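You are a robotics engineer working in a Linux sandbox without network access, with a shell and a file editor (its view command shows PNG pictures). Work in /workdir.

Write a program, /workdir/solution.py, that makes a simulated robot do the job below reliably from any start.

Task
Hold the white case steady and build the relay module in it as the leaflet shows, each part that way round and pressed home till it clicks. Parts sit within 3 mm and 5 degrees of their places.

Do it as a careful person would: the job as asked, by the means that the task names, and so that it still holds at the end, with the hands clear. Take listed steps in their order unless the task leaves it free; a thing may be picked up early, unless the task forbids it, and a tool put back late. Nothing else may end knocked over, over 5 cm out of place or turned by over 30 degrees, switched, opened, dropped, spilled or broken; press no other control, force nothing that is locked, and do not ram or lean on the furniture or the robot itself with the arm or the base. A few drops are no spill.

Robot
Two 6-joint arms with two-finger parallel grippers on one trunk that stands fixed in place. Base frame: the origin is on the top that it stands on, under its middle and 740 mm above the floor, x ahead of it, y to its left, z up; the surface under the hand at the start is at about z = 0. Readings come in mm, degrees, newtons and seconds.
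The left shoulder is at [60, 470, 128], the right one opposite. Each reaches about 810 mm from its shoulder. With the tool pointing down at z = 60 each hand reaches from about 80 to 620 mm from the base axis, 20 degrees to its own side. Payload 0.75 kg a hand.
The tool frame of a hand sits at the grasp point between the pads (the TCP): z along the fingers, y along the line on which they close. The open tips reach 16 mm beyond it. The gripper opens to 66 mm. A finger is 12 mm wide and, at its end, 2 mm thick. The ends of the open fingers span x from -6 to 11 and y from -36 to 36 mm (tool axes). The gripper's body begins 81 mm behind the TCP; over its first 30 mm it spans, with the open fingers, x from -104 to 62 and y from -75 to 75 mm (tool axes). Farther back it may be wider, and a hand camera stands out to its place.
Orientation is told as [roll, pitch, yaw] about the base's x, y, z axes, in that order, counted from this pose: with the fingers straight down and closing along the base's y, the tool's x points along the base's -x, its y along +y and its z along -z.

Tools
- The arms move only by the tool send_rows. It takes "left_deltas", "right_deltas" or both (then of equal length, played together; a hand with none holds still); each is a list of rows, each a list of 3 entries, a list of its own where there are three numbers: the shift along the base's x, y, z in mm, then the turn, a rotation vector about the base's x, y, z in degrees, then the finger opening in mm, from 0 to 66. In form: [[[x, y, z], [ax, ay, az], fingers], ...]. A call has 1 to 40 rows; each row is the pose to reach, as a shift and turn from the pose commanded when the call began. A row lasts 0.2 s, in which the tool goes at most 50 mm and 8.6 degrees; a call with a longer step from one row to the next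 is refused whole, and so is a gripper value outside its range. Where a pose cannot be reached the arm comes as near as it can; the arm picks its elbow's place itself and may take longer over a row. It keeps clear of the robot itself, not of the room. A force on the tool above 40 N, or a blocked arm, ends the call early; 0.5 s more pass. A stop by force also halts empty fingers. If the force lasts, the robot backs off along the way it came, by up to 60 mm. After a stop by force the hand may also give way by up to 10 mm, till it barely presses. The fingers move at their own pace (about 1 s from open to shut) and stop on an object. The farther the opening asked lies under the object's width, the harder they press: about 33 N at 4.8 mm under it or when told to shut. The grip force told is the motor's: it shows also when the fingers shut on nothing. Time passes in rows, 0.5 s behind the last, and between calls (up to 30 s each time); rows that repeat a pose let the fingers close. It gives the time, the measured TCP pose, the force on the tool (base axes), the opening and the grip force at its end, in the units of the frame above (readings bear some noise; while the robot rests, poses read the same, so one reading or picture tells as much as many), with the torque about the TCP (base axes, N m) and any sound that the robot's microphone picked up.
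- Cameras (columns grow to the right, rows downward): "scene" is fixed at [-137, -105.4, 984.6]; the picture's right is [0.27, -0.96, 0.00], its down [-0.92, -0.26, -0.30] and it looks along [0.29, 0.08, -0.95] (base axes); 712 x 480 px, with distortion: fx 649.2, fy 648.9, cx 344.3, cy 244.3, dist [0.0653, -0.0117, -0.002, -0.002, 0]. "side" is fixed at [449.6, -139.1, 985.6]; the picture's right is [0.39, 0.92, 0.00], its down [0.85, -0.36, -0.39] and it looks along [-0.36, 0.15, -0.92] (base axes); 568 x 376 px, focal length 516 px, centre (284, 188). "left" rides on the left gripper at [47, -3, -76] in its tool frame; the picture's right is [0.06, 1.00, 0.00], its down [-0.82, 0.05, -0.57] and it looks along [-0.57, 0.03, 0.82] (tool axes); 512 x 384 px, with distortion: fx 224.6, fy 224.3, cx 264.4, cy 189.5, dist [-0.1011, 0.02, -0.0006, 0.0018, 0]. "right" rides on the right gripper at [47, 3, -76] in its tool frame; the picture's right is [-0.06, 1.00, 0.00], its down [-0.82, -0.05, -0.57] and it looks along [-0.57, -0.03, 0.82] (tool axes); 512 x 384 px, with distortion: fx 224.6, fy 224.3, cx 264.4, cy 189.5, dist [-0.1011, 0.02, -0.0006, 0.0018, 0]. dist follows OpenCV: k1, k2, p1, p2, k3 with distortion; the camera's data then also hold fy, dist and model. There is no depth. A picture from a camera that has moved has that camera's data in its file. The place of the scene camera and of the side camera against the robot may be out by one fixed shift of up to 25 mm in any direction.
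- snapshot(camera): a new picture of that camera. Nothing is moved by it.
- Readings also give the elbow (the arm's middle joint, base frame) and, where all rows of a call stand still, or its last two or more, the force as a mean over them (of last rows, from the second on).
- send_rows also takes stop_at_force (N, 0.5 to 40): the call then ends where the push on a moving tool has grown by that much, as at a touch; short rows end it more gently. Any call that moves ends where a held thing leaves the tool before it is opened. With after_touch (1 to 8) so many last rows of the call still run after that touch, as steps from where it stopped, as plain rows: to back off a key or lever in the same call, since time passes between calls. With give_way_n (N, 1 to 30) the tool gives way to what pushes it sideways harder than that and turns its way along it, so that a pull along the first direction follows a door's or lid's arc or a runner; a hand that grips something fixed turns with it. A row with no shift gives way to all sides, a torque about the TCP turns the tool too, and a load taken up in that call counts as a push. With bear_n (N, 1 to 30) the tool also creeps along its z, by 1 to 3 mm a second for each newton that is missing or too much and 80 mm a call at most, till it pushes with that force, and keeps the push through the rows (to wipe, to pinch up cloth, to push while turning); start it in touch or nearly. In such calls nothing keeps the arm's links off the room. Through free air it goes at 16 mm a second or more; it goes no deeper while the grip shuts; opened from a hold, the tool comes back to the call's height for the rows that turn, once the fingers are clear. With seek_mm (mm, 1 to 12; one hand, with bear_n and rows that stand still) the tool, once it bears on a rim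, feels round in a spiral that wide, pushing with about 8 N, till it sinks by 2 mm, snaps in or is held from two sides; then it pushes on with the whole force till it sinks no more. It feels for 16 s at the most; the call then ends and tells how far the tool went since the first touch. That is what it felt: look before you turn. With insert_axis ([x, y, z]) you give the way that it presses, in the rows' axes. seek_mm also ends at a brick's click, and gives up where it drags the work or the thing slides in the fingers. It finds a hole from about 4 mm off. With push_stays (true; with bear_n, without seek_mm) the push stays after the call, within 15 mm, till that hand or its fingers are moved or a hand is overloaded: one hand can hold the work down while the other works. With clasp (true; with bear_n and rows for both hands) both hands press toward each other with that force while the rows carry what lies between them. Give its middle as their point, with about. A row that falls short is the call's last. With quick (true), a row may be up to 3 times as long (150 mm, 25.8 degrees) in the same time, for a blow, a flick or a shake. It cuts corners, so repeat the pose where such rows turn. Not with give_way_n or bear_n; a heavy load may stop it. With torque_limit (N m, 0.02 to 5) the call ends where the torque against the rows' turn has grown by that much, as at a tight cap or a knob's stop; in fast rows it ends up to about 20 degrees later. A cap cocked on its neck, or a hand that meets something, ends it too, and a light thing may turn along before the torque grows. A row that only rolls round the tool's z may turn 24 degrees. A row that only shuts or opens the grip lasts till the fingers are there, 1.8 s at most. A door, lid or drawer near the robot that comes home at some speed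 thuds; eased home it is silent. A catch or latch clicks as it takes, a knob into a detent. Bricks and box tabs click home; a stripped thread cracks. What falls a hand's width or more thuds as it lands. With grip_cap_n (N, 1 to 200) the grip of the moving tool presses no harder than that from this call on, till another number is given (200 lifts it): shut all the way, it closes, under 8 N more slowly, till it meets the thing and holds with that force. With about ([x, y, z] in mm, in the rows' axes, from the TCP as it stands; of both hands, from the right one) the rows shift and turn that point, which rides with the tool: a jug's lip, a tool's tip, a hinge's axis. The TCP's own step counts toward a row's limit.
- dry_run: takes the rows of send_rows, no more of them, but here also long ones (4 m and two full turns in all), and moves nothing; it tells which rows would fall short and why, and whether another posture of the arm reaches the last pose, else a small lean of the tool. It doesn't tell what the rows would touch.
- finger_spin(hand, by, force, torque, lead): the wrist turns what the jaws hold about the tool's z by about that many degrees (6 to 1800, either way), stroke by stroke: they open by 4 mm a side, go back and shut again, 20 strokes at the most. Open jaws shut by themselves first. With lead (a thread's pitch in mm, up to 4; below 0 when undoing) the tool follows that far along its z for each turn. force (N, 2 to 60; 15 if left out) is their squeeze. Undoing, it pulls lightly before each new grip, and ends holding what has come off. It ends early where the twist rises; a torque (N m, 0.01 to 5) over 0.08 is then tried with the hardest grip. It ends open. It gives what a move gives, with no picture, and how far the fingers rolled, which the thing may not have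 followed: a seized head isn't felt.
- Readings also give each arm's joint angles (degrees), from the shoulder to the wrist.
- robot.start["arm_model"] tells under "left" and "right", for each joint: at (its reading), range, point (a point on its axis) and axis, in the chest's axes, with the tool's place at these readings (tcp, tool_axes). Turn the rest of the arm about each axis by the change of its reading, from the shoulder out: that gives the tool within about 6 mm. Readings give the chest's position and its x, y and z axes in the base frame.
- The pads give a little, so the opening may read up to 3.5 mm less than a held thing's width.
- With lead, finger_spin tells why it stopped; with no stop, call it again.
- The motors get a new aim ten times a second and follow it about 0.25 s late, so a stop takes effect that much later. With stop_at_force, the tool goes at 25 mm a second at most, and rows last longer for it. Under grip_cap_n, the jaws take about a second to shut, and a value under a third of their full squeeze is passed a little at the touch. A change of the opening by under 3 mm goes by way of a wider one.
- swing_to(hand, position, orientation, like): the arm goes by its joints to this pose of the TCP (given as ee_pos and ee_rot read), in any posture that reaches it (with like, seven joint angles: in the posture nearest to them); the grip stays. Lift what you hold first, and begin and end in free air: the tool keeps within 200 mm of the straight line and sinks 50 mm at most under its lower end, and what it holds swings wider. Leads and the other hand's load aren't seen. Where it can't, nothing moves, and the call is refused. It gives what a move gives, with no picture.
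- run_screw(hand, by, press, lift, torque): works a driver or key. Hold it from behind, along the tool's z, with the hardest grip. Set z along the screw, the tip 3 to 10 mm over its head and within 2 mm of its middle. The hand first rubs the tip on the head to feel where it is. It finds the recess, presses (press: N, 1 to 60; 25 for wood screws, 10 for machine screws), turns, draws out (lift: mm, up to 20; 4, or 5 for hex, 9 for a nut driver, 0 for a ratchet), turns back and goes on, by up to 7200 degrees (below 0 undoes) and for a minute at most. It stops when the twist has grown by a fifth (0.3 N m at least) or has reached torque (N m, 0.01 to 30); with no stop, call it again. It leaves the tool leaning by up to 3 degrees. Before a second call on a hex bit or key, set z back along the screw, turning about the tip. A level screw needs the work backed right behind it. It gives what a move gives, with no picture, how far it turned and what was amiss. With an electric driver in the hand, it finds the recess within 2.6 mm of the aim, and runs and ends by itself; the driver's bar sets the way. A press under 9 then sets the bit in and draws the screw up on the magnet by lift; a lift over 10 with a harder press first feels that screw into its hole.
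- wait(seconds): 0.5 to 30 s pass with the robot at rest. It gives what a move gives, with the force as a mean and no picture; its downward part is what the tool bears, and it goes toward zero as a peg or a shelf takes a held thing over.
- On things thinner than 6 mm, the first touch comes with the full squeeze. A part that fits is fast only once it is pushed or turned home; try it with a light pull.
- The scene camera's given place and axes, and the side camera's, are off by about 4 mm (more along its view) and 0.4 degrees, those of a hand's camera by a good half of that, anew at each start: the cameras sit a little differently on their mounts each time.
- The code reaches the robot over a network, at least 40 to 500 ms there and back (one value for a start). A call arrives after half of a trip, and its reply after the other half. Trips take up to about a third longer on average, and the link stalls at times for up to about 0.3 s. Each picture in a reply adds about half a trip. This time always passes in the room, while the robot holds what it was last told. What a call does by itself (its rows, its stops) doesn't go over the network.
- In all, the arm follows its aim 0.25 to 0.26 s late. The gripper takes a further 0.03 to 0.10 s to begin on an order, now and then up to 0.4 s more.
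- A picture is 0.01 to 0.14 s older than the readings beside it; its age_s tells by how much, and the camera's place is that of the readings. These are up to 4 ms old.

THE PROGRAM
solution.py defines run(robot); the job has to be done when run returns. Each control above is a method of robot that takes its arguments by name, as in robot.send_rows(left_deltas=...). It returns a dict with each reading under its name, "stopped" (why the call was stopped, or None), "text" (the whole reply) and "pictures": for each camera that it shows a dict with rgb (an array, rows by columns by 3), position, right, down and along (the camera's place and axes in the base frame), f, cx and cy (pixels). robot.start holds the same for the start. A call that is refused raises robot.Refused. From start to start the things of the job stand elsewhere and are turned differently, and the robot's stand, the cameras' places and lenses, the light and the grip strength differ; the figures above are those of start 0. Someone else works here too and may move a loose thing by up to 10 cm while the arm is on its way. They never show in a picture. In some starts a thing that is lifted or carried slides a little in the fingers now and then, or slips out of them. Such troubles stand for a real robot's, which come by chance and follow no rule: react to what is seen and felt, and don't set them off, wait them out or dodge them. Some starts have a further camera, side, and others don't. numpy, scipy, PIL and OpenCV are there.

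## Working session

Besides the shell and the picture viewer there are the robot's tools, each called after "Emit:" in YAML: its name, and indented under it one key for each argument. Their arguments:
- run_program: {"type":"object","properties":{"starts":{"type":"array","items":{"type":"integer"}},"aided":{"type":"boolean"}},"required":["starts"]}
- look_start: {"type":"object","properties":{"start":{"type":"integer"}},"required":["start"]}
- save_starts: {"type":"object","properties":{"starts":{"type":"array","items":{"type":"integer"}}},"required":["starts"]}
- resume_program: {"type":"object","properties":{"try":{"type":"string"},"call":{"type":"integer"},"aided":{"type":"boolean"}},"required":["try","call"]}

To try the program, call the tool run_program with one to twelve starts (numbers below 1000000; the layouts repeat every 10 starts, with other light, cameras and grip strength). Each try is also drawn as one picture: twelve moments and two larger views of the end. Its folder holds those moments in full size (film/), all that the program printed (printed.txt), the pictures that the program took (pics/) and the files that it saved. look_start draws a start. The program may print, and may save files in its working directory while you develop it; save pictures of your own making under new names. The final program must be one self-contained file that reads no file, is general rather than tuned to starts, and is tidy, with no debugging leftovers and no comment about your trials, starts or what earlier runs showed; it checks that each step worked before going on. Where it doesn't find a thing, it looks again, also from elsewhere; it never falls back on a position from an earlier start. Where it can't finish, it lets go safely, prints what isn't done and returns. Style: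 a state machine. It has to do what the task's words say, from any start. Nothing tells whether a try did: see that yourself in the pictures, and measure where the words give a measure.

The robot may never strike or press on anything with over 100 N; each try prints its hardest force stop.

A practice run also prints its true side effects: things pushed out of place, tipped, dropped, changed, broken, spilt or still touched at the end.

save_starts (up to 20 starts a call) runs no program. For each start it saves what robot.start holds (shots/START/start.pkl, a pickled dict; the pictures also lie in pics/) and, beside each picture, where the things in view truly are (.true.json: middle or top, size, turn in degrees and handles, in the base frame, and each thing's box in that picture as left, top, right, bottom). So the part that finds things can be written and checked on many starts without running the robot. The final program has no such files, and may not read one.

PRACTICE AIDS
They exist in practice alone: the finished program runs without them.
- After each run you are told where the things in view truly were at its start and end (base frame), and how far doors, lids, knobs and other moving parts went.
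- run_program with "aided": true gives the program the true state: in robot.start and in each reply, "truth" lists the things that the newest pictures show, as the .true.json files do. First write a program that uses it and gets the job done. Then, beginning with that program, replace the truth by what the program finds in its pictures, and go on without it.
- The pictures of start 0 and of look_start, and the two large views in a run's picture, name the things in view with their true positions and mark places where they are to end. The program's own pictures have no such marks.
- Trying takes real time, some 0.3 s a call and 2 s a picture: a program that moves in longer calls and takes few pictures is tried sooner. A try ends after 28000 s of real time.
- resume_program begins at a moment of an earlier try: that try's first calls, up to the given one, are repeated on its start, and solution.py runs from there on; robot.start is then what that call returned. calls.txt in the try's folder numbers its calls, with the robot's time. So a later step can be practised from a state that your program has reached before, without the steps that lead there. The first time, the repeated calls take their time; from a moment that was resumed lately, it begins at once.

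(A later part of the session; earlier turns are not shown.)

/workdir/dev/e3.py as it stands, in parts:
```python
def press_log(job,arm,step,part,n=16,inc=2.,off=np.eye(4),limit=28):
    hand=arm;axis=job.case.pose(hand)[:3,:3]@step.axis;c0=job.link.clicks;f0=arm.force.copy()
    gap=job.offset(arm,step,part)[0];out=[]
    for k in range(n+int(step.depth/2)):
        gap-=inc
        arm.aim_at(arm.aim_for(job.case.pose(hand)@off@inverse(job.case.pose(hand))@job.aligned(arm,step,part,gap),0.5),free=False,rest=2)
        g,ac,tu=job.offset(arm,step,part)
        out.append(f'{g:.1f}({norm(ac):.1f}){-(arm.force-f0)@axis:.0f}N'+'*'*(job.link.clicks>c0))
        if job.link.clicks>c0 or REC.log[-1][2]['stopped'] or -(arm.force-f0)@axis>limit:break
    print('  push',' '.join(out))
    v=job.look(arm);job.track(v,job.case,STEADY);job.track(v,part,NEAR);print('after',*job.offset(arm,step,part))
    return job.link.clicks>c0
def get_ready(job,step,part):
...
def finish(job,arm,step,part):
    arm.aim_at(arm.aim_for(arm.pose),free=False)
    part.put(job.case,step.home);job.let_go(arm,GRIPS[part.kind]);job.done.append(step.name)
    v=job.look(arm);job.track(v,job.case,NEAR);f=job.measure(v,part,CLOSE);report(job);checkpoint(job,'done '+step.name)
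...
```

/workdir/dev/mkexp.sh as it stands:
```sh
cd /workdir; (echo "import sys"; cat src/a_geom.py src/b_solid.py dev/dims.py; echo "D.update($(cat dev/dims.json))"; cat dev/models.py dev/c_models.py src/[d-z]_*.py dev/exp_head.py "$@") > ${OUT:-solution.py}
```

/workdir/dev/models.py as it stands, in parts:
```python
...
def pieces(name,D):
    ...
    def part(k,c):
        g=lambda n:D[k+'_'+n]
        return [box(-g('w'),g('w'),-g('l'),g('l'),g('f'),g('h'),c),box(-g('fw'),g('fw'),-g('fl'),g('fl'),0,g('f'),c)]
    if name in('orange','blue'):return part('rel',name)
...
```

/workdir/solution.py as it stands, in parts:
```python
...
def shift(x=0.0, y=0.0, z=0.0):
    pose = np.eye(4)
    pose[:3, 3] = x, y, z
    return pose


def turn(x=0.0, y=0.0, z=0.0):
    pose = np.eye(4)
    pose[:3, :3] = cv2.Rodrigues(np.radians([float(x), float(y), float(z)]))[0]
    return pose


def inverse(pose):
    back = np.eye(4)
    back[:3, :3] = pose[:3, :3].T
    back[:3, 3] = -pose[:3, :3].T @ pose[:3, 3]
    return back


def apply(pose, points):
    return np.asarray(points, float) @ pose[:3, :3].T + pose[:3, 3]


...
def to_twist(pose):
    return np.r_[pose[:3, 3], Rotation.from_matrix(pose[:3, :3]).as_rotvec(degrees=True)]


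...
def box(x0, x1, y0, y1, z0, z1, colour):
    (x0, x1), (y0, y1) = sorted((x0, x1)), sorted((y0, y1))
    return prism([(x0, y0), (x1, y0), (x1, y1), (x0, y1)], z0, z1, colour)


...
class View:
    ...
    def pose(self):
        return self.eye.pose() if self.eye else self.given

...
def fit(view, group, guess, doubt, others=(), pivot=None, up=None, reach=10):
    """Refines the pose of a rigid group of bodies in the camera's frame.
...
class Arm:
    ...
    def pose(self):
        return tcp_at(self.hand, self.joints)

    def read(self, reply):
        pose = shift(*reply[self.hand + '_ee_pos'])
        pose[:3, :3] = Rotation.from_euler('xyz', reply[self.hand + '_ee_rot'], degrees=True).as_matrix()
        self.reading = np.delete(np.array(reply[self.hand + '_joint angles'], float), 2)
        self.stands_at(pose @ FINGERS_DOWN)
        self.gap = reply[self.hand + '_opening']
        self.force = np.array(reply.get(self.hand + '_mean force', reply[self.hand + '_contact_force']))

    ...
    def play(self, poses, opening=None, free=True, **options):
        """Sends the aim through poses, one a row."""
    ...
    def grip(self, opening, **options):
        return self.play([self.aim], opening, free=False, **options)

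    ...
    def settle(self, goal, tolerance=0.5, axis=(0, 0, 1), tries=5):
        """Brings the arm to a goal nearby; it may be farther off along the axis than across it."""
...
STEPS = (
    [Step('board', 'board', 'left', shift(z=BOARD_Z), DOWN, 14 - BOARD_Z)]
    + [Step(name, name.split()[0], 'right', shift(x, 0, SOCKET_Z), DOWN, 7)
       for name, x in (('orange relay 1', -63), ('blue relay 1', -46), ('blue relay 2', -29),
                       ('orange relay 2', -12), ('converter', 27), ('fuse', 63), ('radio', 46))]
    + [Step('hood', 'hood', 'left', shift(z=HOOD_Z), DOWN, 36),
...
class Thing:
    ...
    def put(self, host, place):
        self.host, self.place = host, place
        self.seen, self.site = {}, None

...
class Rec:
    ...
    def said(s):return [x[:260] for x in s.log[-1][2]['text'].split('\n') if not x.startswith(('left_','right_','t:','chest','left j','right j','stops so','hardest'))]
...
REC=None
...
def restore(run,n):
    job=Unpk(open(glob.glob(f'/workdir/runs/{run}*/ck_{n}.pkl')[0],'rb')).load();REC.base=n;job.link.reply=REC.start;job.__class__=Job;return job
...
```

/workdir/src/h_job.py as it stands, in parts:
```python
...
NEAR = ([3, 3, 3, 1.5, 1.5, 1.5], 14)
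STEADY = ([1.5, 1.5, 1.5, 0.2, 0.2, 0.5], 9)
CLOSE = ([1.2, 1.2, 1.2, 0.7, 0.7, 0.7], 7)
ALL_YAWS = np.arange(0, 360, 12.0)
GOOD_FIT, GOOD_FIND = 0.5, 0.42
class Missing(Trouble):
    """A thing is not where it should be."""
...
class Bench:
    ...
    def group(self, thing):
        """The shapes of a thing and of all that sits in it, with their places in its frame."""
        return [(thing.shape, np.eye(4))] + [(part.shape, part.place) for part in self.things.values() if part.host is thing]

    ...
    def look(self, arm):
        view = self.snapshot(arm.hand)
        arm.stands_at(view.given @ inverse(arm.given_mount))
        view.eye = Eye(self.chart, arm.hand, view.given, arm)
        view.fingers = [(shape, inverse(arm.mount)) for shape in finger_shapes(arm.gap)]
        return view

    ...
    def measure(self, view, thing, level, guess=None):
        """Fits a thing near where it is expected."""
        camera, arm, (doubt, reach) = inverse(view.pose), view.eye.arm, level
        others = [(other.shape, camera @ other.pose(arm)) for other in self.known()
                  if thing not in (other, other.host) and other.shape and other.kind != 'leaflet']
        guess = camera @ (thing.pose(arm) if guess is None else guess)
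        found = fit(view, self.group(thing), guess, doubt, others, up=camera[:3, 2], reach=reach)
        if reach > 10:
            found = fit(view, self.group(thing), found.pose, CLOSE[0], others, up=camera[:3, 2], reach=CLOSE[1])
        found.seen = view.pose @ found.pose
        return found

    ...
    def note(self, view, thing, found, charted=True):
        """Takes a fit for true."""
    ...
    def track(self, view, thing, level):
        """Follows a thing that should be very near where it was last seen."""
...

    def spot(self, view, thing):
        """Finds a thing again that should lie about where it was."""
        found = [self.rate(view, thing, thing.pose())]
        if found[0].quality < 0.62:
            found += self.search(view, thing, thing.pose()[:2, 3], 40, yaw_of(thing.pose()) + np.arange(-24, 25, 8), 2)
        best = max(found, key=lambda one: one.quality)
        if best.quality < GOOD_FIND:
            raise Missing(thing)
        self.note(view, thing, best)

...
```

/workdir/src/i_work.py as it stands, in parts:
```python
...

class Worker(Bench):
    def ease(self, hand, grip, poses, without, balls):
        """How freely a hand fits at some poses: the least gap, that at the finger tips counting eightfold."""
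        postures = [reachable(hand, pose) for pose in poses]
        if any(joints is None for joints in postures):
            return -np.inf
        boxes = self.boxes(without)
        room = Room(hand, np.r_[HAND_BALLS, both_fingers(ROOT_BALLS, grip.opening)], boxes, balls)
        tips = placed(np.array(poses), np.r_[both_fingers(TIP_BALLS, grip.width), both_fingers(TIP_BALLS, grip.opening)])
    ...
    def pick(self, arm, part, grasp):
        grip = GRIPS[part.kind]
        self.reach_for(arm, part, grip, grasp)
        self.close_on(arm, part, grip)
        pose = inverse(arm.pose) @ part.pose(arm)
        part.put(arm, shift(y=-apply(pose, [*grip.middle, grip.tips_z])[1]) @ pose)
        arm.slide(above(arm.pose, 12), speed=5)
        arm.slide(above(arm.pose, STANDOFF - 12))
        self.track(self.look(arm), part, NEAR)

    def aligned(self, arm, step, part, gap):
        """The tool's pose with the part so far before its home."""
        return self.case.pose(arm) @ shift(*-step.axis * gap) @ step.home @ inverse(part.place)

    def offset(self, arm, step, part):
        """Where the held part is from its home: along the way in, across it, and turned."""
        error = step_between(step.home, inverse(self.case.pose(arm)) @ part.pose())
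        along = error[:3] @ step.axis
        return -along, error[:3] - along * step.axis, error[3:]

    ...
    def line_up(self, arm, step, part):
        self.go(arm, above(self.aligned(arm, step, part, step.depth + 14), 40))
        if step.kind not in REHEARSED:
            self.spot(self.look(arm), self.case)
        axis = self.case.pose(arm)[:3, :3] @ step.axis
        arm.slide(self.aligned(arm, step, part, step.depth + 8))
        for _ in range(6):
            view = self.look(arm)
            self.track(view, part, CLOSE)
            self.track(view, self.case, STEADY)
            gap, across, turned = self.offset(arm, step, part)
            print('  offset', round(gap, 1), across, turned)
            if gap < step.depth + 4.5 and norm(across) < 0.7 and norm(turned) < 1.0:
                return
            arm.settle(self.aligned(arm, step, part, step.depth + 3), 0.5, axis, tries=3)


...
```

```bash
cd /workdir; cat src/d_wsearch.py; cat dev/sh.py dev/replay.py dev/ld.py dev/vz.py; grep -n "" runs/018_start16/printed.txt | tail -120
```

```text
# ----------------------------------------------------------------------------
# Searching: a model's colours are tried all over the table.
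# ----------------------------------------------------------------------------

FAMILIES = (('table',), ('white', 'fins', 'hood', 'silver', 'label', 'screen'), ('socket', 'tray', 'black'),
            ('pcb', 'header', 'plug'), ('band', 'blue'), ('key', 'red'), ('orange',), ('yellow',))
FAMILY = np.array([next((k for k, names in enumerate(FAMILIES) if name in names), -1) for name in NAMES])


def soft(value, limit, width):
    return 0.5 + 0.5 * np.tanh((value - limit) / width)


class Colours:
    """How much each pixel of a view looks like each family of colours."""

    def __init__(self, view, covers, balls):
        self.view = view
        logs = np.log(cv2.GaussianBlur(view.rgb, (0, 0), 0.8) + 8)
        red, green = logs[..., 0] - logs[..., 2], logs[..., 1] - logs[..., 2]
        table = (red > -0.7) & (red < -0.14) & (green > -0.33) & (green < -0.02) & (logs[..., 2] > 4.4)
        if table.mean() > 0.02:
            logs += np.log(PALETTE[0] + 8) - np.median(logs[table], axis=0)
        light = logs.mean(axis=2) - np.log(PALETTE[0] + 8).mean()
        warmth, verdure = logs[..., 0] - logs[..., 2], logs[..., 1] - logs[..., ::2].mean(axis=2)
        warm, blue = soft(warmth, 0.3, 0.15), soft(-warmth, 0.68, 0.14)
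        green = soft(verdure, 0.2, 0.07) * (1 - warm)
        plain = (1 - warm) * (1 - blue) * (1 - green)
        dark, lit, cool = soft(-light, 0.45, 0.15), soft(light, -0.9, 0.15), soft(-warmth, 0.235, 0.05)
        yellow, red = soft(verdure / np.maximum(warmth, 0.3), 0.26, 0.08), soft(-verdure, 0.09, 0.06)
        self.maps = np.stack([plain * lit * cool, plain * lit * (1 - cool), plain * dark, green, blue,
                              warm * red, warm * (1 - red) * (1 - yellow), warm * yellow], axis=2)
        self.maps[..., 5] = cv2.dilate(self.maps[..., 5], np.ones((5, 5), np.uint8))
        self.maps[self.covered(view.fingers + covers, balls)] = -1

    def covered(self, bodies, balls):
        view = self.view
        columns, rows = np.meshgrid(*[np.arange(2, side, 4.0) for side in view.size])
        pixels = (np.c_[columns.ravel(), rows.ravel()] - view.centre) / view.focal
        flat = cv2.undistortPoints(pixels[:, None], np.eye(3), view.dist)[:, 0]
        hit = np.isfinite(cast(bodies, np.zeros(3), unit(np.c_[flat, np.ones(len(flat))]))[0])
        hit = cv2.dilate(hit.reshape(rows.shape).astype(np.uint8), np.ones((3, 3), np.uint8))
        hidden = cv2.resize(hit, tuple(view.size), interpolation=cv2.INTER_NEAREST)
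        for centre, ball in zip(apply(inverse(view.pose), balls[:, :3]), balls):
            if centre[2] > max(60, 0.6 * norm(centre[:2])):
                radius = int((ball[3] + 8) * view.focal[0] / centre[2])
                cv2.circle(hidden, tuple(int(value) for value in view.project(centre)), radius, 1, -1)
        hidden = hidden > 0
        hidden[[0, -1]] = hidden[:, [0, -1]] = True
        return hidden

    def scores(self, pattern, pose, shifts=np.zeros((1, 3))):
        """How well a pattern matches where it is in sight, for each shift of a pose in the camera's frame."""
        points, family, parts, shares = pattern
        spots = self.view.project(apply(pose, points) + shifts[:, None])
        spots = np.clip(spots + 0.5, 0, self.view.size - 1).astype(np.int32)
        values = self.maps[spots[..., 1], spots[..., 0], family]
        in_sight = (values >= 0).astype(np.float32) @ parts
        matches, weights = np.maximum(values, 0) @ parts / (in_sight + 1e-6), in_sight * shares
        return np.exp(((np.log(matches + 0.04) * weights).sum(axis=1) - 0.07) / (weights.sum(axis=1) + 0.06))


def pattern_of(group, eye, floor, count):
    """Points of a group, and of the table round its foot, as seen from eye.

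    They fall into parts by colour and by side, and every part has to match.
    """
    outline = np.concatenate([apply(place, shape.points) for shape, place in group])
    feet = eye[:2] + (outline[:, :2] - eye[:2]) * (eye[2] - floor) / np.maximum(eye[2] - outline[:, 2:], 60)
    low, high = np.maximum(feet.min(axis=0), -240), np.minimum(feet.max(axis=0), 240)
    spacing = np.sqrt(np.prod(np.maximum(high - low, 10)) / (8 * count))
    rim = int(np.clip(9 / spacing, 2, 9))
    xs, ys = np.meshgrid(*[np.arange(a - rim * spacing, b + rim * spacing, spacing) for a, b in zip(low, high)])
    ground = np.c_[xs.ravel(), ys.ravel(), np.full(xs.size, floor)]
    rays = unit(ground - eye)
    depth, colour, _ = cast(group, eye, rays)
    hit = np.isfinite(depth)
    points = np.where(hit[:, None], eye + rays * np.minimum(depth, 1e5)[:, None], ground)
    near = cv2.dilate(hit.reshape(xs.shape).astype(np.uint8), np.ones((2 * rim + 1,) * 2, np.uint8)).ravel() > 0
    near &= cKDTree(outline[outline[:, 2] < floor + 16]).query(points)[0] < np.where(hit, 80, 45)
    family, part = FAMILY[colour], 4 * FAMILY[colour]
    near &= family >= 0
    for large in np.flatnonzero(np.bincount(family[near], minlength=1) > 0.15 * near.sum()):
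        own = points[near & (family == large), :2]
        x, y = ((points[:, :2] - own.mean(axis=0)) / (own.std(axis=0) + 1)).T
        part += (family == large) * (2 * (x > y) + (x > -y))
    kinds = np.unique(part[near])
    members = [np.flatnonzero(near & (part == kind)) for kind in kinds]
    roots = np.sqrt(np.bincount(family[near]))
    shares = np.maximum(roots / roots.sum(), np.minimum(0.05 * roots, 0.13))[kinds // 4] / np.bincount(kinds // 4)[kinds // 4]
    shares /= shares.sum()
    random = np.random.default_rng(2)
    picks = [random.permutation(chosen)[:int(np.ceil(count * share))] for chosen, share in zip(members, shares)]
    parts = np.repeat(np.eye(len(picks), dtype=np.float32), [len(chosen) for chosen in picks], axis=0)
    picks = np.concatenate(picks)
    return points[picks], family[picks], parts / parts.sum(axis=0), shares


def grid_of(middle, reach, spacing):
    ticks = [np.arange(-(side // spacing), side // spacing + 1) * spacing for side in np.broadcast_to(reach, 2)]
    return np.array([[middle[0] + x, middle[1] + y, 0] for x in ticks[0] for y in ticks[1]])


def candidates(colours, group, base, middle, reach, yaws, count):
    """Likely poses of a group that lies like base, anywhere within reach of the middle."""
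    view, camera, eye = colours.view, inverse(colours.view.pose), colours.view.pose[:3, 3]
    size = norm(group[0][0].high[:2] - group[0][0].low[:2])
    spacing = np.clip(size / 14, 4, 12)
    group = [(shape, base @ place) for shape, place in group]

    def seen_at(spot, yaw, points):
        return pattern_of(group, apply(inverse(upright(*spot, yaw)), eye), 0, points)

    def swept(pattern, spots, yaw):
        return colours.scores(pattern, camera @ turn(z=yaw), spots @ camera[:3, :3].T)

    spots = grid_of(middle, reach, spacing)
    spots = spots[view.inside(view.project(apply(camera, spots)), -60)]
    if not len(spots):
        return []
    scores = np.array([swept(seen_at(spots.mean(axis=0), yaw, 80), spots, yaw) for yaw in yaws])
    found = []
    for _ in range(count):
        row, column = np.unravel_index(scores.argmax(), scores.shape)
        spot, yaw = spots[column], yaws[row]
        scores[np.ix_(np.abs(wrapped(yaws - yaw)) < 50, np.linalg.norm(spots - spot, axis=1) < size / 3)] = 0
        for fineness in (2, 5):
            pattern, near = seen_at(spot, yaw, 240), grid_of(spot, 4.1 * spacing / fineness, spacing / fineness)
            turns = yaw + np.arange(-3, 4) * 8 / fineness
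            local = np.array([swept(pattern, near, turned) for turned in turns])
            row, column = np.unravel_index(local.argmax(), local.shape)
            spot, yaw = near[column], turns[row]
        found.append((float(local.max()), upright(*spot, yaw) @ base))
    return sorted(found, key=lambda pair: -pair[0])
"""python sh.py run call... : overlays of the fits made in those pictures"""
from ld import *
import os
def sh(run,calls,sc=1.5,cols=3,crop=None,lines=True,out='a',gamma=.75):
    d=sorted(glob.glob(f'/workdir/runs/{run}*'))[0];s,l=pickle.load(open(d+'/log.pkl','rb'));N=pickle.load(open(d+'/notes.pkl','rb'));ims=[]
    for c in calls:
        o=cv2.resize((255*(bgr(pic(l,c-1))/255)**gamma).astype(np.uint8),None,fx=sc,fy=sc,interpolation=cv2.INTER_CUBIC)
        for n in N:
            if n.get('call')==c-1 and lines:
                for p,q,w in zip(n['a'],n['b'],n['w']):cv2.line(o,tuple(np.round(((p+.5)*sc-.5)*16).astype(int)),tuple(np.round(((q+.5)*sc-.5)*16).astype(int)),(0,255,255) if w>.45 else (0,0,255),1,cv2.LINE_AA,4)
        if crop:o=o[int(crop[1]*sc):int(crop[3]*sc),int(crop[0]*sc):int(crop[2]*sc)]
        ims.append(o)
    cv2.imwrite(f'/workdir/v/{out}.png',mont(ims,cols,1,calls))
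if __name__=='__main__':
    kw=dict(a.split('=') for a in sys.argv[2:] if '=' in a)
    sh(sys.argv[1],[int(a) for a in sys.argv[2:] if '=' not in a],**{k:eval(v) for k,v in kw.items()})
"""offline: job+view at a snapshot call of a run"""
import pickle,glob,json,time,sys
exec(open('/tmp/lib.py').read())
from mont import mont
class Fake:
    def __init__(s,start):s.start=start;s.Refused=Exception;s.log=[];s.notes=[];s.base=0;s.t0=time.time()
def logof(run):return pickle.load(open(sorted(glob.glob(f'/workdir/runs/{run}*'))[0]+'/log.pkl','rb'))
def at(run,call,ck):
    global REC
    s,l=logof(run);REC=r=Fake(s);job=restore(*ck)
    for n,k,rep in l[:call]:
        if 'left_ee_pos' in rep:
            for a in job.arms.values():a.read(rep)
    if l[call-1][0]!='snapshot':return job,None
    r.snapshot=lambda camera:l[call-1][2]
    cam=l[call-1][1]['camera']
    if cam in HANDS:return job,job.look(job.arms[cam])
    v=job.snapshot(cam);v.eye=Eye(job.chart,cam,v.given);return job,v
def draw(view,fits,sc=1.5,gamma=.75):
    o=cv2.resize((255*(view.rgb[...,::-1]/255)**gamma).astype(np.uint8),None,fx=sc,fy=sc,interpolation=cv2.INTER_CUBIC)
    for f in fits:
        e=f.edges
        if e is None:continue
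        a=view.project(apply(f.pose,e.points-e.halves*.5));b=view.project(apply(f.pose,e.points+e.halves*.5))
        for p,q,w in zip(a,b,e.weight):cv2.line(o,tuple(np.round(((p+.5)*sc-.5)*16).astype(int)),tuple(np.round(((q+.5)*sc-.5)*16).astype(int)),(0,255,255) if w>.45 else (0,0,255),1,cv2.LINE_AA,4)
    return o
import pickle,glob,sys,cv2,numpy as np
from mont import mont
def load(run):
    d=glob.glob(f'/workdir/runs/{run:03d}_*')[0] if isinstance(run,int) else run
    return pickle.load(open(d+'/log.pkl','rb'))
def pic(l,i): 
    return list(l[i][2]['pictures'].values())[0]
def bgr(p): return p['rgb'][...,::-1].copy()
import os,sys,json,time
from ld import *
for f in ('src/a_geom.py','src/b_solid.py','src/d_view.py','dev/dims.py','dev/models.py'):exec(open('/workdir/'+f).read())
if os.path.exists('/workdir/dev/dims.json'):D.update(json.load(open('/workdir/dev/dims.json')))
np.set_printoptions(precision=2,suppress=True,linewidth=170)
def group(name,D=D):return [(Shape(pieces(n,D),5 if n in('board','case','hood','tray') else 3.5),T) for n,T in layout(name,D)]
def overlay(view,fits,sc=2,crop=True,gamma=.75):
    o=cv2.resize((255*(view.rgb[...,::-1]/255)**gamma).astype(np.uint8),None,fx=sc,fy=sc,interpolation=cv2.INTER_CUBIC);al=[]
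    for f in fits:
        e=f.edges
        if e is None:continue
        a=view.project(apply(f.pose,e.points-e.halves*.5));b=view.project(apply(f.pose,e.points+e.halves*.5));al.append(a)
        for p,q,w in zip(a,b,e.weight):
            cv2.line(o,tuple(np.round(((p+.5)*sc-.5)*16).astype(int)),tuple(np.round(((q+.5)*sc-.5)*16).astype(int)),(0,255,255) if w>.45 else (0,0,255),1,cv2.LINE_AA,4)
    if crop and al:
        a=np.concatenate(al);lo=np.maximum(a.min(0)-12,0)*sc;hi=(a.max(0)+12)*sc;o=o[int(lo[1]):int(hi[1]),int(lo[0]):int(hi[0])]
    return o
def truth_pose(t):
    n=t['name'];c=t['centre']
    return upright(c[0],c[1],t['foot_top_z'][0],t['yaw'])
70:   see 88 orange relay 1 sup 0.86 n 36 [ 0.3  0.   0.8 -0.2  2.1  0.1] tilt 2.3 z 52.4
71:CK 88 (88) picked 119s
72:   rate 90 right case q 0.68 sup 0.82 at [186.  29.   0.] -68 tilt 1.0
73:   see 92 orange relay 1 sup 0.70 n 36 [-0.5  0.2 -0.1 -0.  -0.2 -0. ] tilt 0.9 z 28.8
74:   see 92 case sup 0.75 n 250 [-0.5  0.5  0.1  0.   0.1 -0.1] tilt 0.9 z 0.0
75:  offset 17.6 [-3.   1.1  0. ] [-0.  -0.3  0.2]
76:   see 96 orange relay 1 sup 0.72 n 36 [ 0.6 -0.2  0.2 -0.   0.2  0. ] tilt 1.0 z 19.8
77:   see 96 case sup 0.71 n 246 [ 0.2 -0.1 -0.4  0.   0.  -0. ] tilt 0.9 z -0.3
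78:  offset 8.9 [0.9 0.7 0. ] [-0.1  0.1 -0.2]
79:   see 100 orange relay 1 sup 0.74 n 36 [0.2 0.1 0.1 0.1 0.1 0.1] tilt 1.0 z 19.6
80:   see 100 case sup 0.69 n 255 [ 0.1  0.1 -0.2  0.1  0.1  0.1] tilt 0.8 z -0.6
81:  offset 8.9 [0.4 0.6 0. ] [-0.2 -0.2  0.1]
82:   see 104 orange relay 1 sup 0.82 n 36 [-0.1  0.2 -0.   0.2  0.  -0. ] tilt 0.9 z 21.7
83:   see 104 case sup 0.75 n 252 [ 0.  -0.   0.2 -0.  -0.   0. ] tilt 0.9 z -0.4
84:  offset 10.9 [-0.5  2.9  0. ] [ 0.1  0.3 -0.4]
85:   see 108 orange relay 1 sup 0.81 n 36 [ 0.  -0.1  0.  -0.  -0.   0. ] tilt 1.2 z 21.0
86:   see 108 case sup 0.72 n 246 [-0.   0.  -0.3 -0.   0.  -0. ] tilt 0.9 z -0.6
87:  offset 10.4 [-1.3 -0.4  0. ] [-0.3  0.1 -0.3]
88:   see 112 orange relay 1 sup 0.81 n 36 [ 0.2 -0.2  0.1 -0.1  0.1  0. ] tilt 1.4 z 19.8
89:   see 112 case sup 0.71 n 246 [ 0.3 -0.2  0.4 -0.   0.   0. ] tilt 0.9 z -0.2
90:  offset 8.7 [-0.7  0.2  0. ] [-0.5 -0.  -0.4]
91:CK 115 (115) lined 145s
92:  ! 124 ['heard: snap']
93:  push 7.1(0.2)4N 6.7(0.3)3N 6.4(0.5)5N 5.6(1.6)10N 5.5(1.7)12N 4.3(1.8)12N 4.0(1.9)12N 3.5(1.8)11N 0.9(1.5)13N*
94:   see 125 case sup 0.72 n 250 [-1.1  1.1 -0.3  0.  -0.1  0.1] tilt 0.9 z -0.5
95:   see 125 orange relay 1 sup 0.90 n 34 [ 0.4 -0.   0.3 -0.  -0.3  0.4] tilt 0.5 z 12.1
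96:after 1.36579644834271 [-0.6  0.4  0. ] [0.6 0.3 0.2]
97:   see 129 case sup 0.78 n 227 [ 0.3 -1.2  0.7 -0.2 -0.8 -0.2] tilt 1.3 z 0.2
98:   see 129 orange relay 1 sup 0.96 n 46 [-0.3  0.1  0.9  0.1  0.1  0.1] tilt 1.2 z 11.5
99: chart [-0.4  0.2  0.1 -0.7  3.5 -2.   0.7 -0.1  0.6  1.1 -0.9 -1.9] [-6.9 13.3 -4.5] [('case', 180, 31, -67), ('hood', 188, 259, -121), ('tray', 233, -234, -88), ('leaflet', 438, -10, -97)]
100:CK 129 (129) done orange relay 1 162s
101:plan blue relay 1 24.4 y180p-24 -
102:   rate 131 right tray q 0.60 sup 0.70 at [ 233. -232.   -2.] -89 tilt 0.2
103:   rate 131 right tray q 0.60 sup 0.70 at [ 233. -232.   -2.] -89 tilt 0.2
104:   see 133 tray sup 0.66 n 254 [ 0.   0.5  0.6 -0.5  0.1  0.1] tilt 0.8 z -1.5
105:   see 133 blue relay 1 sup 0.97 n 46 [-0.3 -0.1 -0.1 -0.   0.1 -0. ] tilt 0.8 z 2.9
106:   see 140 blue relay 1 sup 0.88 n 33 [-0.3  0.   0.4  0.   1.7  0.1] tilt 1.5 z 50.5
107:CK 140 (140) picked 178s
108:   rate 142 right case q 0.65 sup 0.79 at [181.  31.  -0.] -68 tilt 1.2
109:   see 144 blue relay 1 sup 0.77 n 33 [ 0.1 -0.1  0.1 -0.1 -0.3 -0. ] tilt 1.3 z 27.4
110:   see 144 case sup 0.75 n 314 [-0.2  0.2 -0.1  0.1 -0.  -0. ] tilt 1.1 z -0.5
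111:  offset 16.5 [ 0.6 -0.8  0. ] [-0.3 -0.4 -0. ]
112:   see 146 blue relay 1 sup 0.70 n 33 [ 0.2 -0.  -0.   0.  -0.2  0.1] tilt 0.9 z 21.5
113:   see 146 case sup 0.74 n 302 [ 0.1  0.1 -0.1  0.1  0.1  0. ] tilt 1.0 z -0.5
114:  offset 10.6 [0.  0.5 0. ] [ 0.1 -0.4  0.1]
115:CK 146 (146) lined 186s
116:  ! 156 ['heard: snap']
117:  push 8.2(0.7)-4N 8.1(0.8)-0N 7.0(0.6)-0N 6.3(0.7)-0N 5.9(0.8)0N 4.7(1.4)10N 4.3(1.5)5N 2.3(1.4)8N 2.1(1.5)5N 0.0(1.3)13N*
118:   see 157 case sup 0.73 n 311 [-0.7  1.  -0.  -0.   0.   0.2] tilt 1.1 z -0.6
119:   see 157 blue relay 1 sup 0.98 n 32 [ 0.4 -0.   0.6  0.3  1.   0.1] tilt 2.2 z 11.7
120:after 0.8153425342197416 [-0.8  0.3  0. ] [ 0.6  1.8 -0.4]
121:   see 161 case sup 0.78 n 315 [ 0.  -0.4  0.8 -0.5 -0.5  0. ] tilt 1.5 z 0.2
122:   see 161 blue relay 1 sup 0.98 n 46 [-0.3  0.1  0.2 -0.1  0.4  0. ] tilt 1.6 z 11.5
123: chart [-0.3  0.2  0.  -0.7  3.5 -2.   0.7 -0.1  0.5  1.  -0.7 -1.9] [-7.3 12.7 -4.1] [('case', 180, 31, -67), ('hood', 188, 258, -121), ('tray', 233, -234, -88), ('leaflet', 438, -11, -97)]
124:CK 161 (161) done blue relay 1 205s
125:plan blue relay 2 24.8 y180p-18 -
126:   rate 163 right tray q 0.66 sup 0.76 at [ 233. -233.   -1.] -89 tilt 0.5
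127:   see 165 tray sup 0.77 n 283 [ 0.4  0.1 -0.1 -0.4  0.  -0. ] tilt 0.7 z -1.3
128:   see 165 blue relay 2 sup 0.99 n 38 [-0.1 -0.1 -0.5 -0.   0.  -0. ] tilt 0.7 z 3.1
129:   see 173 blue relay 2 sup 0.70 n 34 [-0.3  0.   0.4 -0.1  0.9  0.2] tilt 1.2 z 52.1
130:CK 173 (173) picked 222s
131:   rate 175 right case q 0.70 sup 0.84 at [181.  31.  -1.] -68 tilt 1.2
132:   see 177 blue relay 2 sup 0.74 n 34 [ 0.  -0.1  0.2 -0.  -0.4 -0.1] tilt 1.6 z 26.3
133:   see 177 case sup 0.74 n 422 [-0.1  0.7  0.   0.2  0.2  0.1] tilt 1.1 z -0.6
134:  offset 15.5 [0.  0.7 0. ] [-0.6 -0.8  0. ]
135:   see 181 blue relay 2 sup 0.64 n 34 [-2.1  0.8  1.7 -0.1  0.  -0.1] tilt 0.7 z 22.0
136:   see 181 case sup 0.72 n 429 [ 0.2  0.2 -0.3  0.1  0.1 -0. ] tilt 1.1 z -0.8
137:  offset 11.4 [-2.7  1.9  0. ] [ 0.4 -0.2  0.1]
138:   see 184 blue relay 2 sup 0.55 n 32 [-0.3  0.4 -0.1 -0.2 -0.3 -0. ] tilt 1.3 z 21.2
139:   see 184 case sup 0.73 n 438 [-0.1 -0.2  0.5  0.   0.1 -0. ] tilt 1.2 z -0.3
140:  offset 10.0 [-0.3  1.2  0. ] [-0.3 -0.6 -0.3]
141:   see 188 blue relay 2 sup 0.67 n 32 [ 0.6 -0.1  2.6 -0.3 -1.  -0.2] tilt 1.0 z 23.7
142:   see 188 case sup 0.74 n 443 [ 0.2 -0.1  0.   0.   0.1 -0.1] tilt 1.3 z -0.3
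143:  offset 12.5 [1.  1.9 0. ] [-0.  -1.3 -0.1]
144:   see 192 blue relay 2 sup 0.73 n 32 [ 1.4 -0.9  1.5 -0.  -0.4  0. ] tilt 1.0 z 23.0
145:   see 192 case sup 0.75 n 436 [ 0.2 -0.3 -0.2 -0.   0.1 -0. ] tilt 1.4 z -0.4
146:  offset 11.9 [0.9 0.6 0. ] [ 0.1 -0.4 -0. ]
147:   see 196 blue relay 2 sup 0.79 n 31 [ 0.9 -0.2  0.7  0.1 -0.1  0. ] tilt 1.4 z 23.5
148:   see 196 case sup 0.75 n 427 [-0.4  0.1 -0.1  0.  -0.   0.1] tilt 1.3 z -0.5
149:  offset 12.5 [1.8 0.4 0. ] [-0.2 -0.2 -0.5]
150:CK 199 (199) lined 249s
151:  ! 203 ['heard: snap']
152:  push 11.3(1.5)-4N 11.1(1.4)1N 10.9(1.5)3N 6.0(1.5)-5N*
153:   see 204 case sup 0.73 n 409 [-0.7  1.5 -0.2  0.  -0.1  0.5] tilt 1.3 z -0.7
154:   see 204 blue relay 2 sup 0.92 n 32 [ 1.4 -0.  -4.7  0.1  1.4  0.1] tilt 2.6 z 12.3
155:after 1.4836423799332987 [ 0.  -0.1  0. ] [-0.2  1.5 -0.9]
156:   see 208 case sup 0.82 n 439 [ 0.5 -0.9  0.3 -0.2 -0.6 -0.2] tilt 1.1 z -0.4
157:   see 208 blue relay 2 sup 0.97 n 46 [-0.2 -0.1  0.5 -0.2  0.2 -0.4] tilt 1.4 z 11.3
158: chart [-0.3  0.2  0.  -0.7  3.5 -2.   0.7 -0.1  0.6  1.1 -0.7 -1.9] [-7.3 12.6 -4.1] [('case', 180, 31, -67), ('hood', 188, 258, -121), ('tray', 233, -234, -88), ('leaflet', 438, -11, -97)]
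159:CK 208 (208) done blue relay 2 262s
160:plan orange relay 2 23.09375528668281 y180p-12 -
161:   rate 210 right tray q 0.70 sup 0.80 at [ 234. -235.    1.] -89 tilt 1.2
162:   see 212 tray sup 0.77 n 355 [ 0.5  0.6 -0.7  0.2 -0.2 -0.2] tilt 1.4 z 0.1
163:   see 212 orange relay 2 sup 0.90 n 36 [-0.3 -0.7 -2.4 -0.   0.  -0.1] tilt 1.4 z 4.6
164:   see 218 orange relay 2 sup 0.75 n 35 [-6.4  1.  -6.7 -0.7  1.7 -0.4] tilt 0.4 z 46.8
165:CK 218 (218) picked 278s
166:   rate 220 right case q 0.64 sup 0.84 at [182.  30.  -1.] -67 tilt 0.9
167:   see 222 orange relay 2 sup 0.77 n 36 [-0.1  0.3 -0.3  0.   0.4 -0. ] tilt 1.0 z 27.0
168:   see 222 case sup 0.80 n 507 [ 0.   0.3 -0.  -0.1  0.3 -0.1] tilt 1.2 z -0.9
169:  offset 16.7 [-2.6  1.8  0. ] [0.3 0.2 0.2]
170:   see 226 orange relay 2 sup 0.67 n 34 [-0.1 -2.3 -0.1 -0.1  0.2 -0. ] tilt 1.5 z 20.7
171:   see 226 case sup 0.78 n 512 [ 0.1  0.   0.1 -0.   0.2  0.1] tilt 1.3 z -0.9
172:  offset 10.3 [-1.7 -2.5  0. ] [-0.   0.4  0.1]
173:   see 230 orange relay 2 sup 0.63 n 38 [-0.   2.3  0.1  0.   0.2 -0.1] tilt 1.5 z 22.9
174:   see 230 case sup 0.78 n 516 [ 0.1  0.2  0.3  0.   0.1 -0.1] tilt 1.3 z -0.6
175:  offset 12.4 [-1.5  6.4  0. ] [ 0.   0.4 -0.6]
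176:   see 234 orange relay 2 sup 0.74 n 34 [-0.1 -0.8 -0.1  0.1  0.3  0.1] tilt 1.7 z 20.6
177:   see 234 case sup 0.81 n 507 [ 0.3 -0.2  0.   0.   0.1 -0. ] tilt 1.4 z -0.6
178:  offset 9.9 [-1.7 -1.   0. ] [-0.2  0.3 -0.1]
179:   see 238 orange relay 2 sup 0.72 n 33 [ 0.2  0.8  0.1  0.1 -0.   0. ] tilt 1.2 z 21.7
180:   see 238 case sup 0.79 n 516 [ 0.7  1.1  0.  -0.1  0.1  0.5] tilt 1.5 z -0.6
181:  offset 11.1 [-1.1  0.9  0. ] [ 0.2 -0.2 -0.6]
182:   see 241 orange relay 2 sup 0.74 n 32 [-0.2  0.  -0.2 -0.   0.1  0.1] tilt 1.1 z 20.5
183:   see 241 case sup 0.79 n 514 [ 0.6 -0.1  0.2 -0.   0.1  0.1] tilt 1.6 z -0.4
184:  offset 9.6 [-1.3  1.3  0. ] [ 0.5 -0.3  0.1]
185:CK 244 (244) lined 307s
186:  push 9.8(0.4)5N 8.2(0.3)2N 7.3(0.5)3N 3.1(0.7)5N 2.2(0.7)2N 1.9(1.3)13N 1.9(1.9)7N 1.7(2.8)16N 1.7(3.1)13N 1.6(3.5)17N 1.3(4.2)18N 1.1(4.9)20N 0.8(5.3)22N 0.7(5.5)23N 0.8(5.9)26N 0.9(6.3)26N 0.8(6.9)28N 0.8(7.7)28N
187:   see 263 case sup 0.77 n 499 [-1.5  1.1 -0.9  0.1 -0.2  0.2] tilt 1.5 z -1.3
188:   see 263 orange relay 2 sup 0.81 n 24 [ 0.8 -1.   1.2 -0.1 -0.3 -0.1] tilt 2.4 z 12.5
189:after 2.5420084205706495 [-2.7  4.6  0. ] [ 1.5  1.5 -0.3]
```

```bash
cd /workdir/dev; python sh.py 018 212 218 222 226 230 263 sc=2 cols=3 "crop=(130,60,400,384)" && python sh.py 018 133 140 144 165 173 181 sc=2 cols=3 "crop=(130,60,400,384)" "out='b'"
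```

```text
(no output)
```

View /workdir/v/a.png

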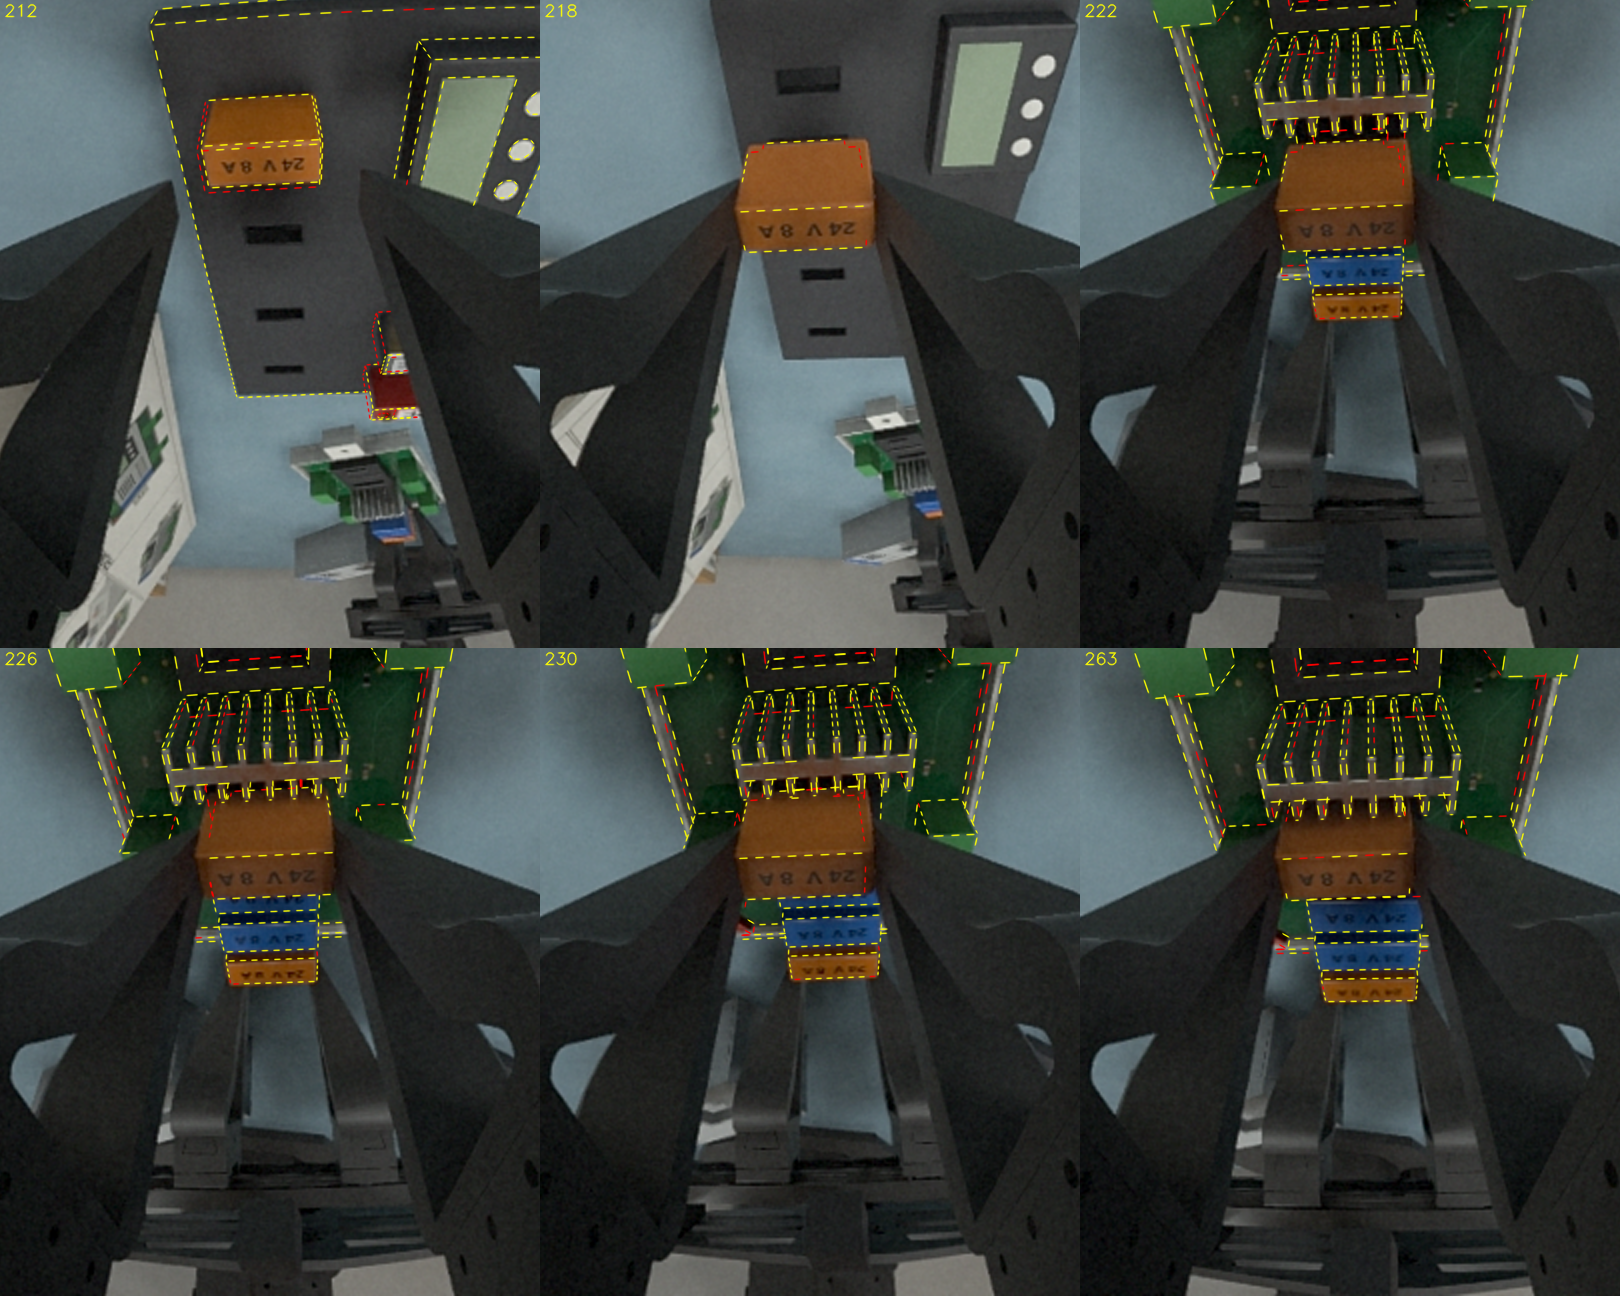

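View /workdir/v/b.png

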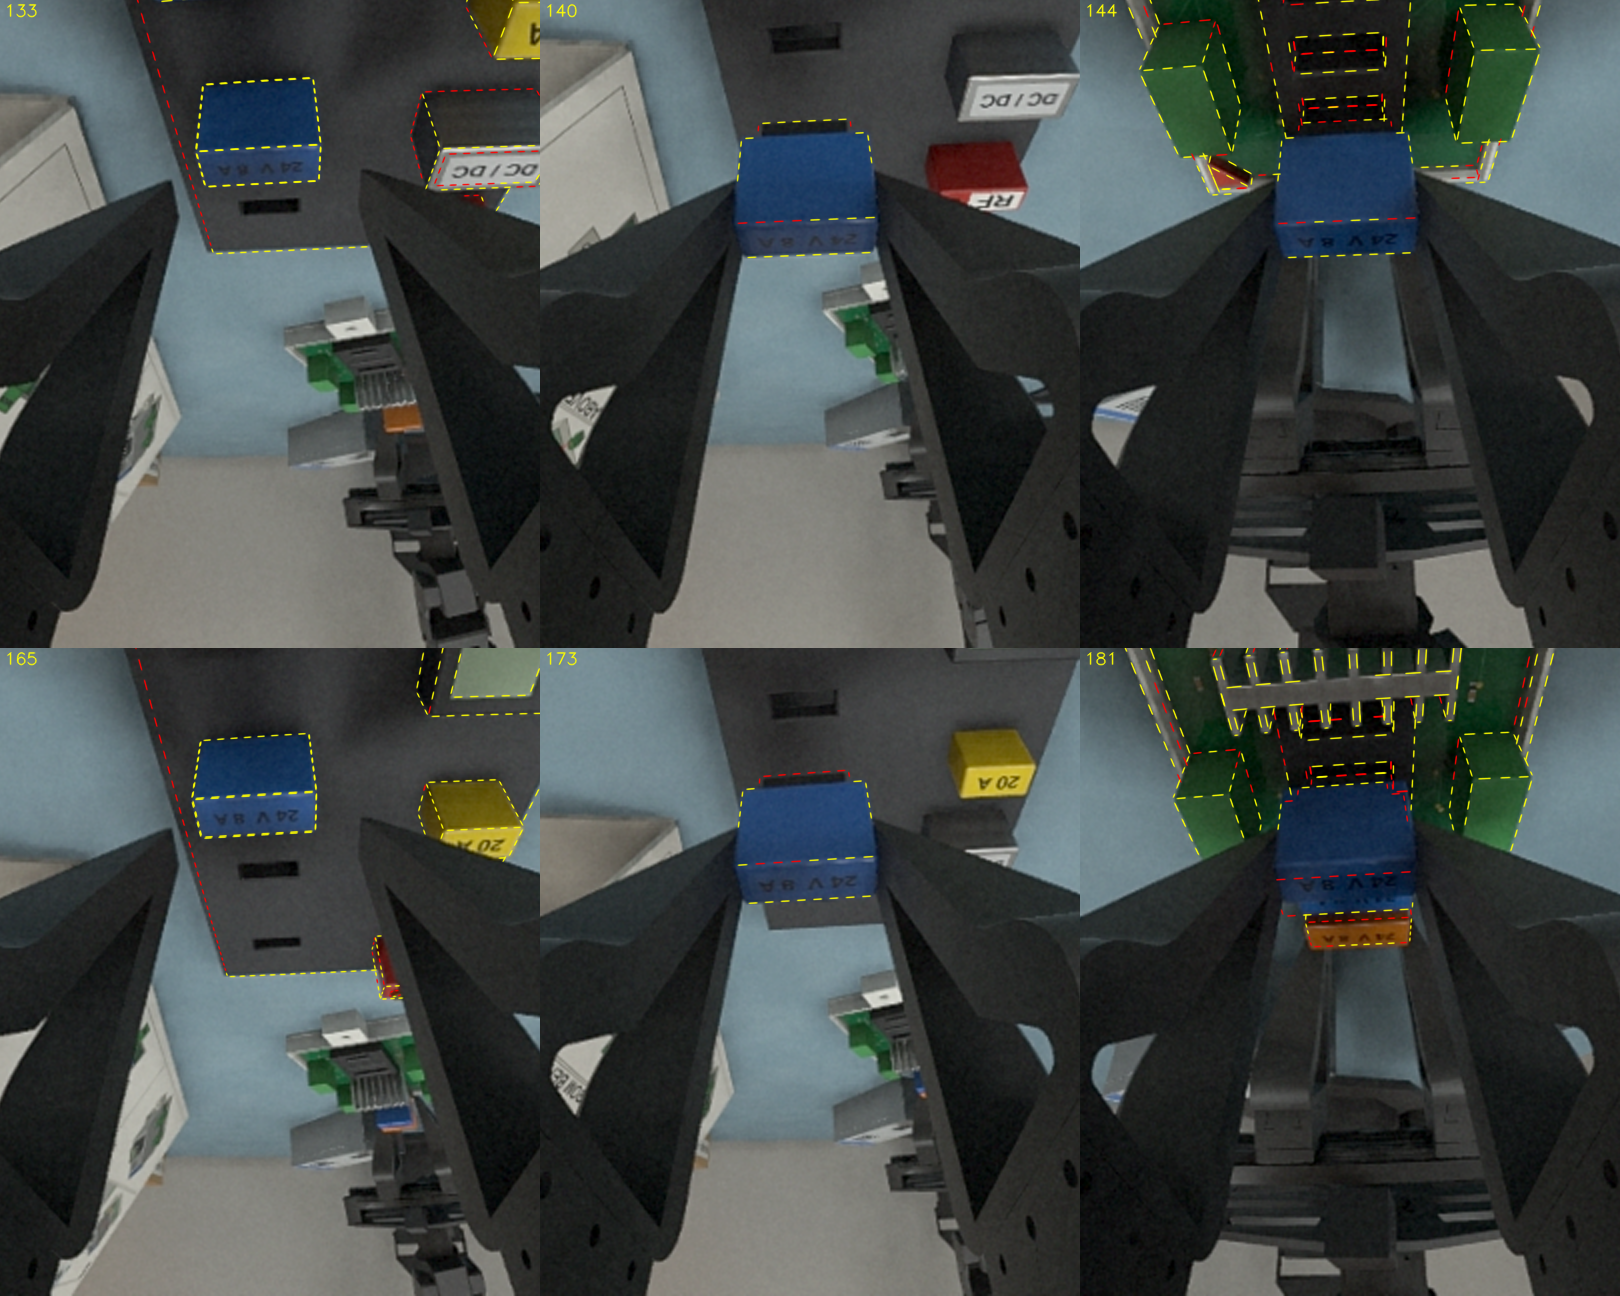

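```bash
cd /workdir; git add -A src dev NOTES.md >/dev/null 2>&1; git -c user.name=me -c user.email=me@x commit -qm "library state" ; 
python - <<'E'
import re
p='dev/models.py';s=open(p).read()
s=s.replace("box(-g('fw'),g('fw'),-g('fl'),g('fl'),0,g('f'),c)]","box(-g('fw'),g('fw'),-g('fl'),g('fl'),0,g('f'),'black')]")
open(p,'w').write(s)
p='src/h_job.py';s=open(p).read()
s=s.replace("""        guess = camera @ (thing.pose(arm) if guess is None else guess)
        found = fit(view, self.group(thing), guess, doubt, others, up=camera[:3, 2], reach=reach)
        if reach > 10:
""","""        guess = camera @ (thing.pose(arm) if guess is None else guess)
        pivot = inverse(thing.place) @ PAD if isinstance(thing.host, Arm) else None
        found = fit(view, self.group(thing), guess, doubt, others, pivot, camera[:3, 2], reach)
        if reach > 10 and pivot is None:
""")
s=s.replace("ALL_YAWS =","""PAD = shift(3, 0, 10)
JUST_TAKEN = ([0.7, 0.3, 1.0, 0.3, 1.5, 0.3], 7)
HELD_STILL = ([0.15, 0.1, 0.15, 0.1, 0.2, 0.1], 4)
HELD_LOOSE = ([3, 0.2, 5, 0.3, 6, 0.3], 22)
ALL_YAWS =""")
s=s.replace("""    def spot(self, view, thing):""","""    def watch(self, view, part, level=HELD_STILL):
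        \"\"\"Follows a held part, which can only slide and tip between the pads; tells whether it did.\"\"\"
        still, loose = self.measure(view, part, level), self.measure(view, part, HELD_LOOSE)
        slid = loose.support > still.support + 0.15
        if max(still.support, loose.support) < GOOD_FIT:
            raise Missing(part)
        if slid or level is not HELD_STILL:
            self.note(view, part, loose if slid else still)
        return slid

    def spot(self, view, thing):""")
open(p,'w').write(s)
p='src/i_work.py';s=open(p).read()
s=s.replace("""        pose = inverse(arm.pose) @ part.pose(arm)
        part.put(arm, shift(y=-apply(pose, [*grip.middle, grip.tips_z])[1]) @ pose)
""","""        part.put(arm, squared(inverse(arm.pose) @ part.pose(arm), inverse(grasp)))
""")
s=s.replace("self.track(self.look(arm), part, NEAR)","self.watch(self.look(arm), part, JUST_TAKEN)")
s=s.replace("            self.track(view, part, CLOSE)\n","            self.watch(view, part)\n")
s=s.replace("class Worker(Bench):",'''def squared(place, planned):
    """A place in the hand, as the pads correct it: centred between them, and flat on both."""
    x, _, z, _, pitch, _ = to_twist(inverse(PAD) @ place @ inverse(planned) @ PAD)
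    return PAD @ shift(x, 0, z) @ turn(y=pitch) @ inverse(PAD) @ planned


class Worker(Bench):''')
open(p,'w').write(s)
E
cat > dev/e4.py <<'E'
def seek(job,arm,step,part,off,**kw):
    axis=job.case.pose(arm)[:3,:3]@step.axis;C=job.case.pose(arm)
    arm.settle(C@shift(*off)@inverse(C)@job.aligned(arm,step,part,step.depth+2),0.5,axis,tries=3)
    print('before',*job.offset(arm,step,part));c0=job.link.clicks;t=job.link.reply['t']
    r=arm.play([arm.aim]*3,free=False,insert_axis=axis.tolist(),**kw)
    print(REC.said(),r['t']-t,arm.force,job.holder.force,'then',*job.offset(arm,step,part))
    v=job.look(arm);job.track(v,job.case,STEADY);job.watch(v,part);print('after',*job.offset(arm,step,part))
    return job.link.clicks>c0
def main(r):
    job=restore('018',146);step=STEPS[2];part=job.things[step.name];arm=job.arms['right']
    for k,off in enumerate([(2.5,0,0),(0,2.5,0),(0,0,0),(-2,-2,0),(0,0,0),(1.5,0,0)]):
        if k:step=STEPS[2+k];part=job.things[step.name];arm=get_ready(job,step,part)
        if not seek(job,arm,step,part,off,bear_n=18,seek_mm=4):
            if not press_log(job,arm,step,part,4):return
        finish(job,arm,step,part)
E
sed -i 's/job.track(v,part,NEAR);print/job.watch(v,part);print/' dev/e3.py
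cd dev; sh mkexp.sh dev/e3.py dev/e4.py; python -c "import ast;ast.parse(open('/workdir/solution.py').read())"
```

```text
bash: git: command not found
```

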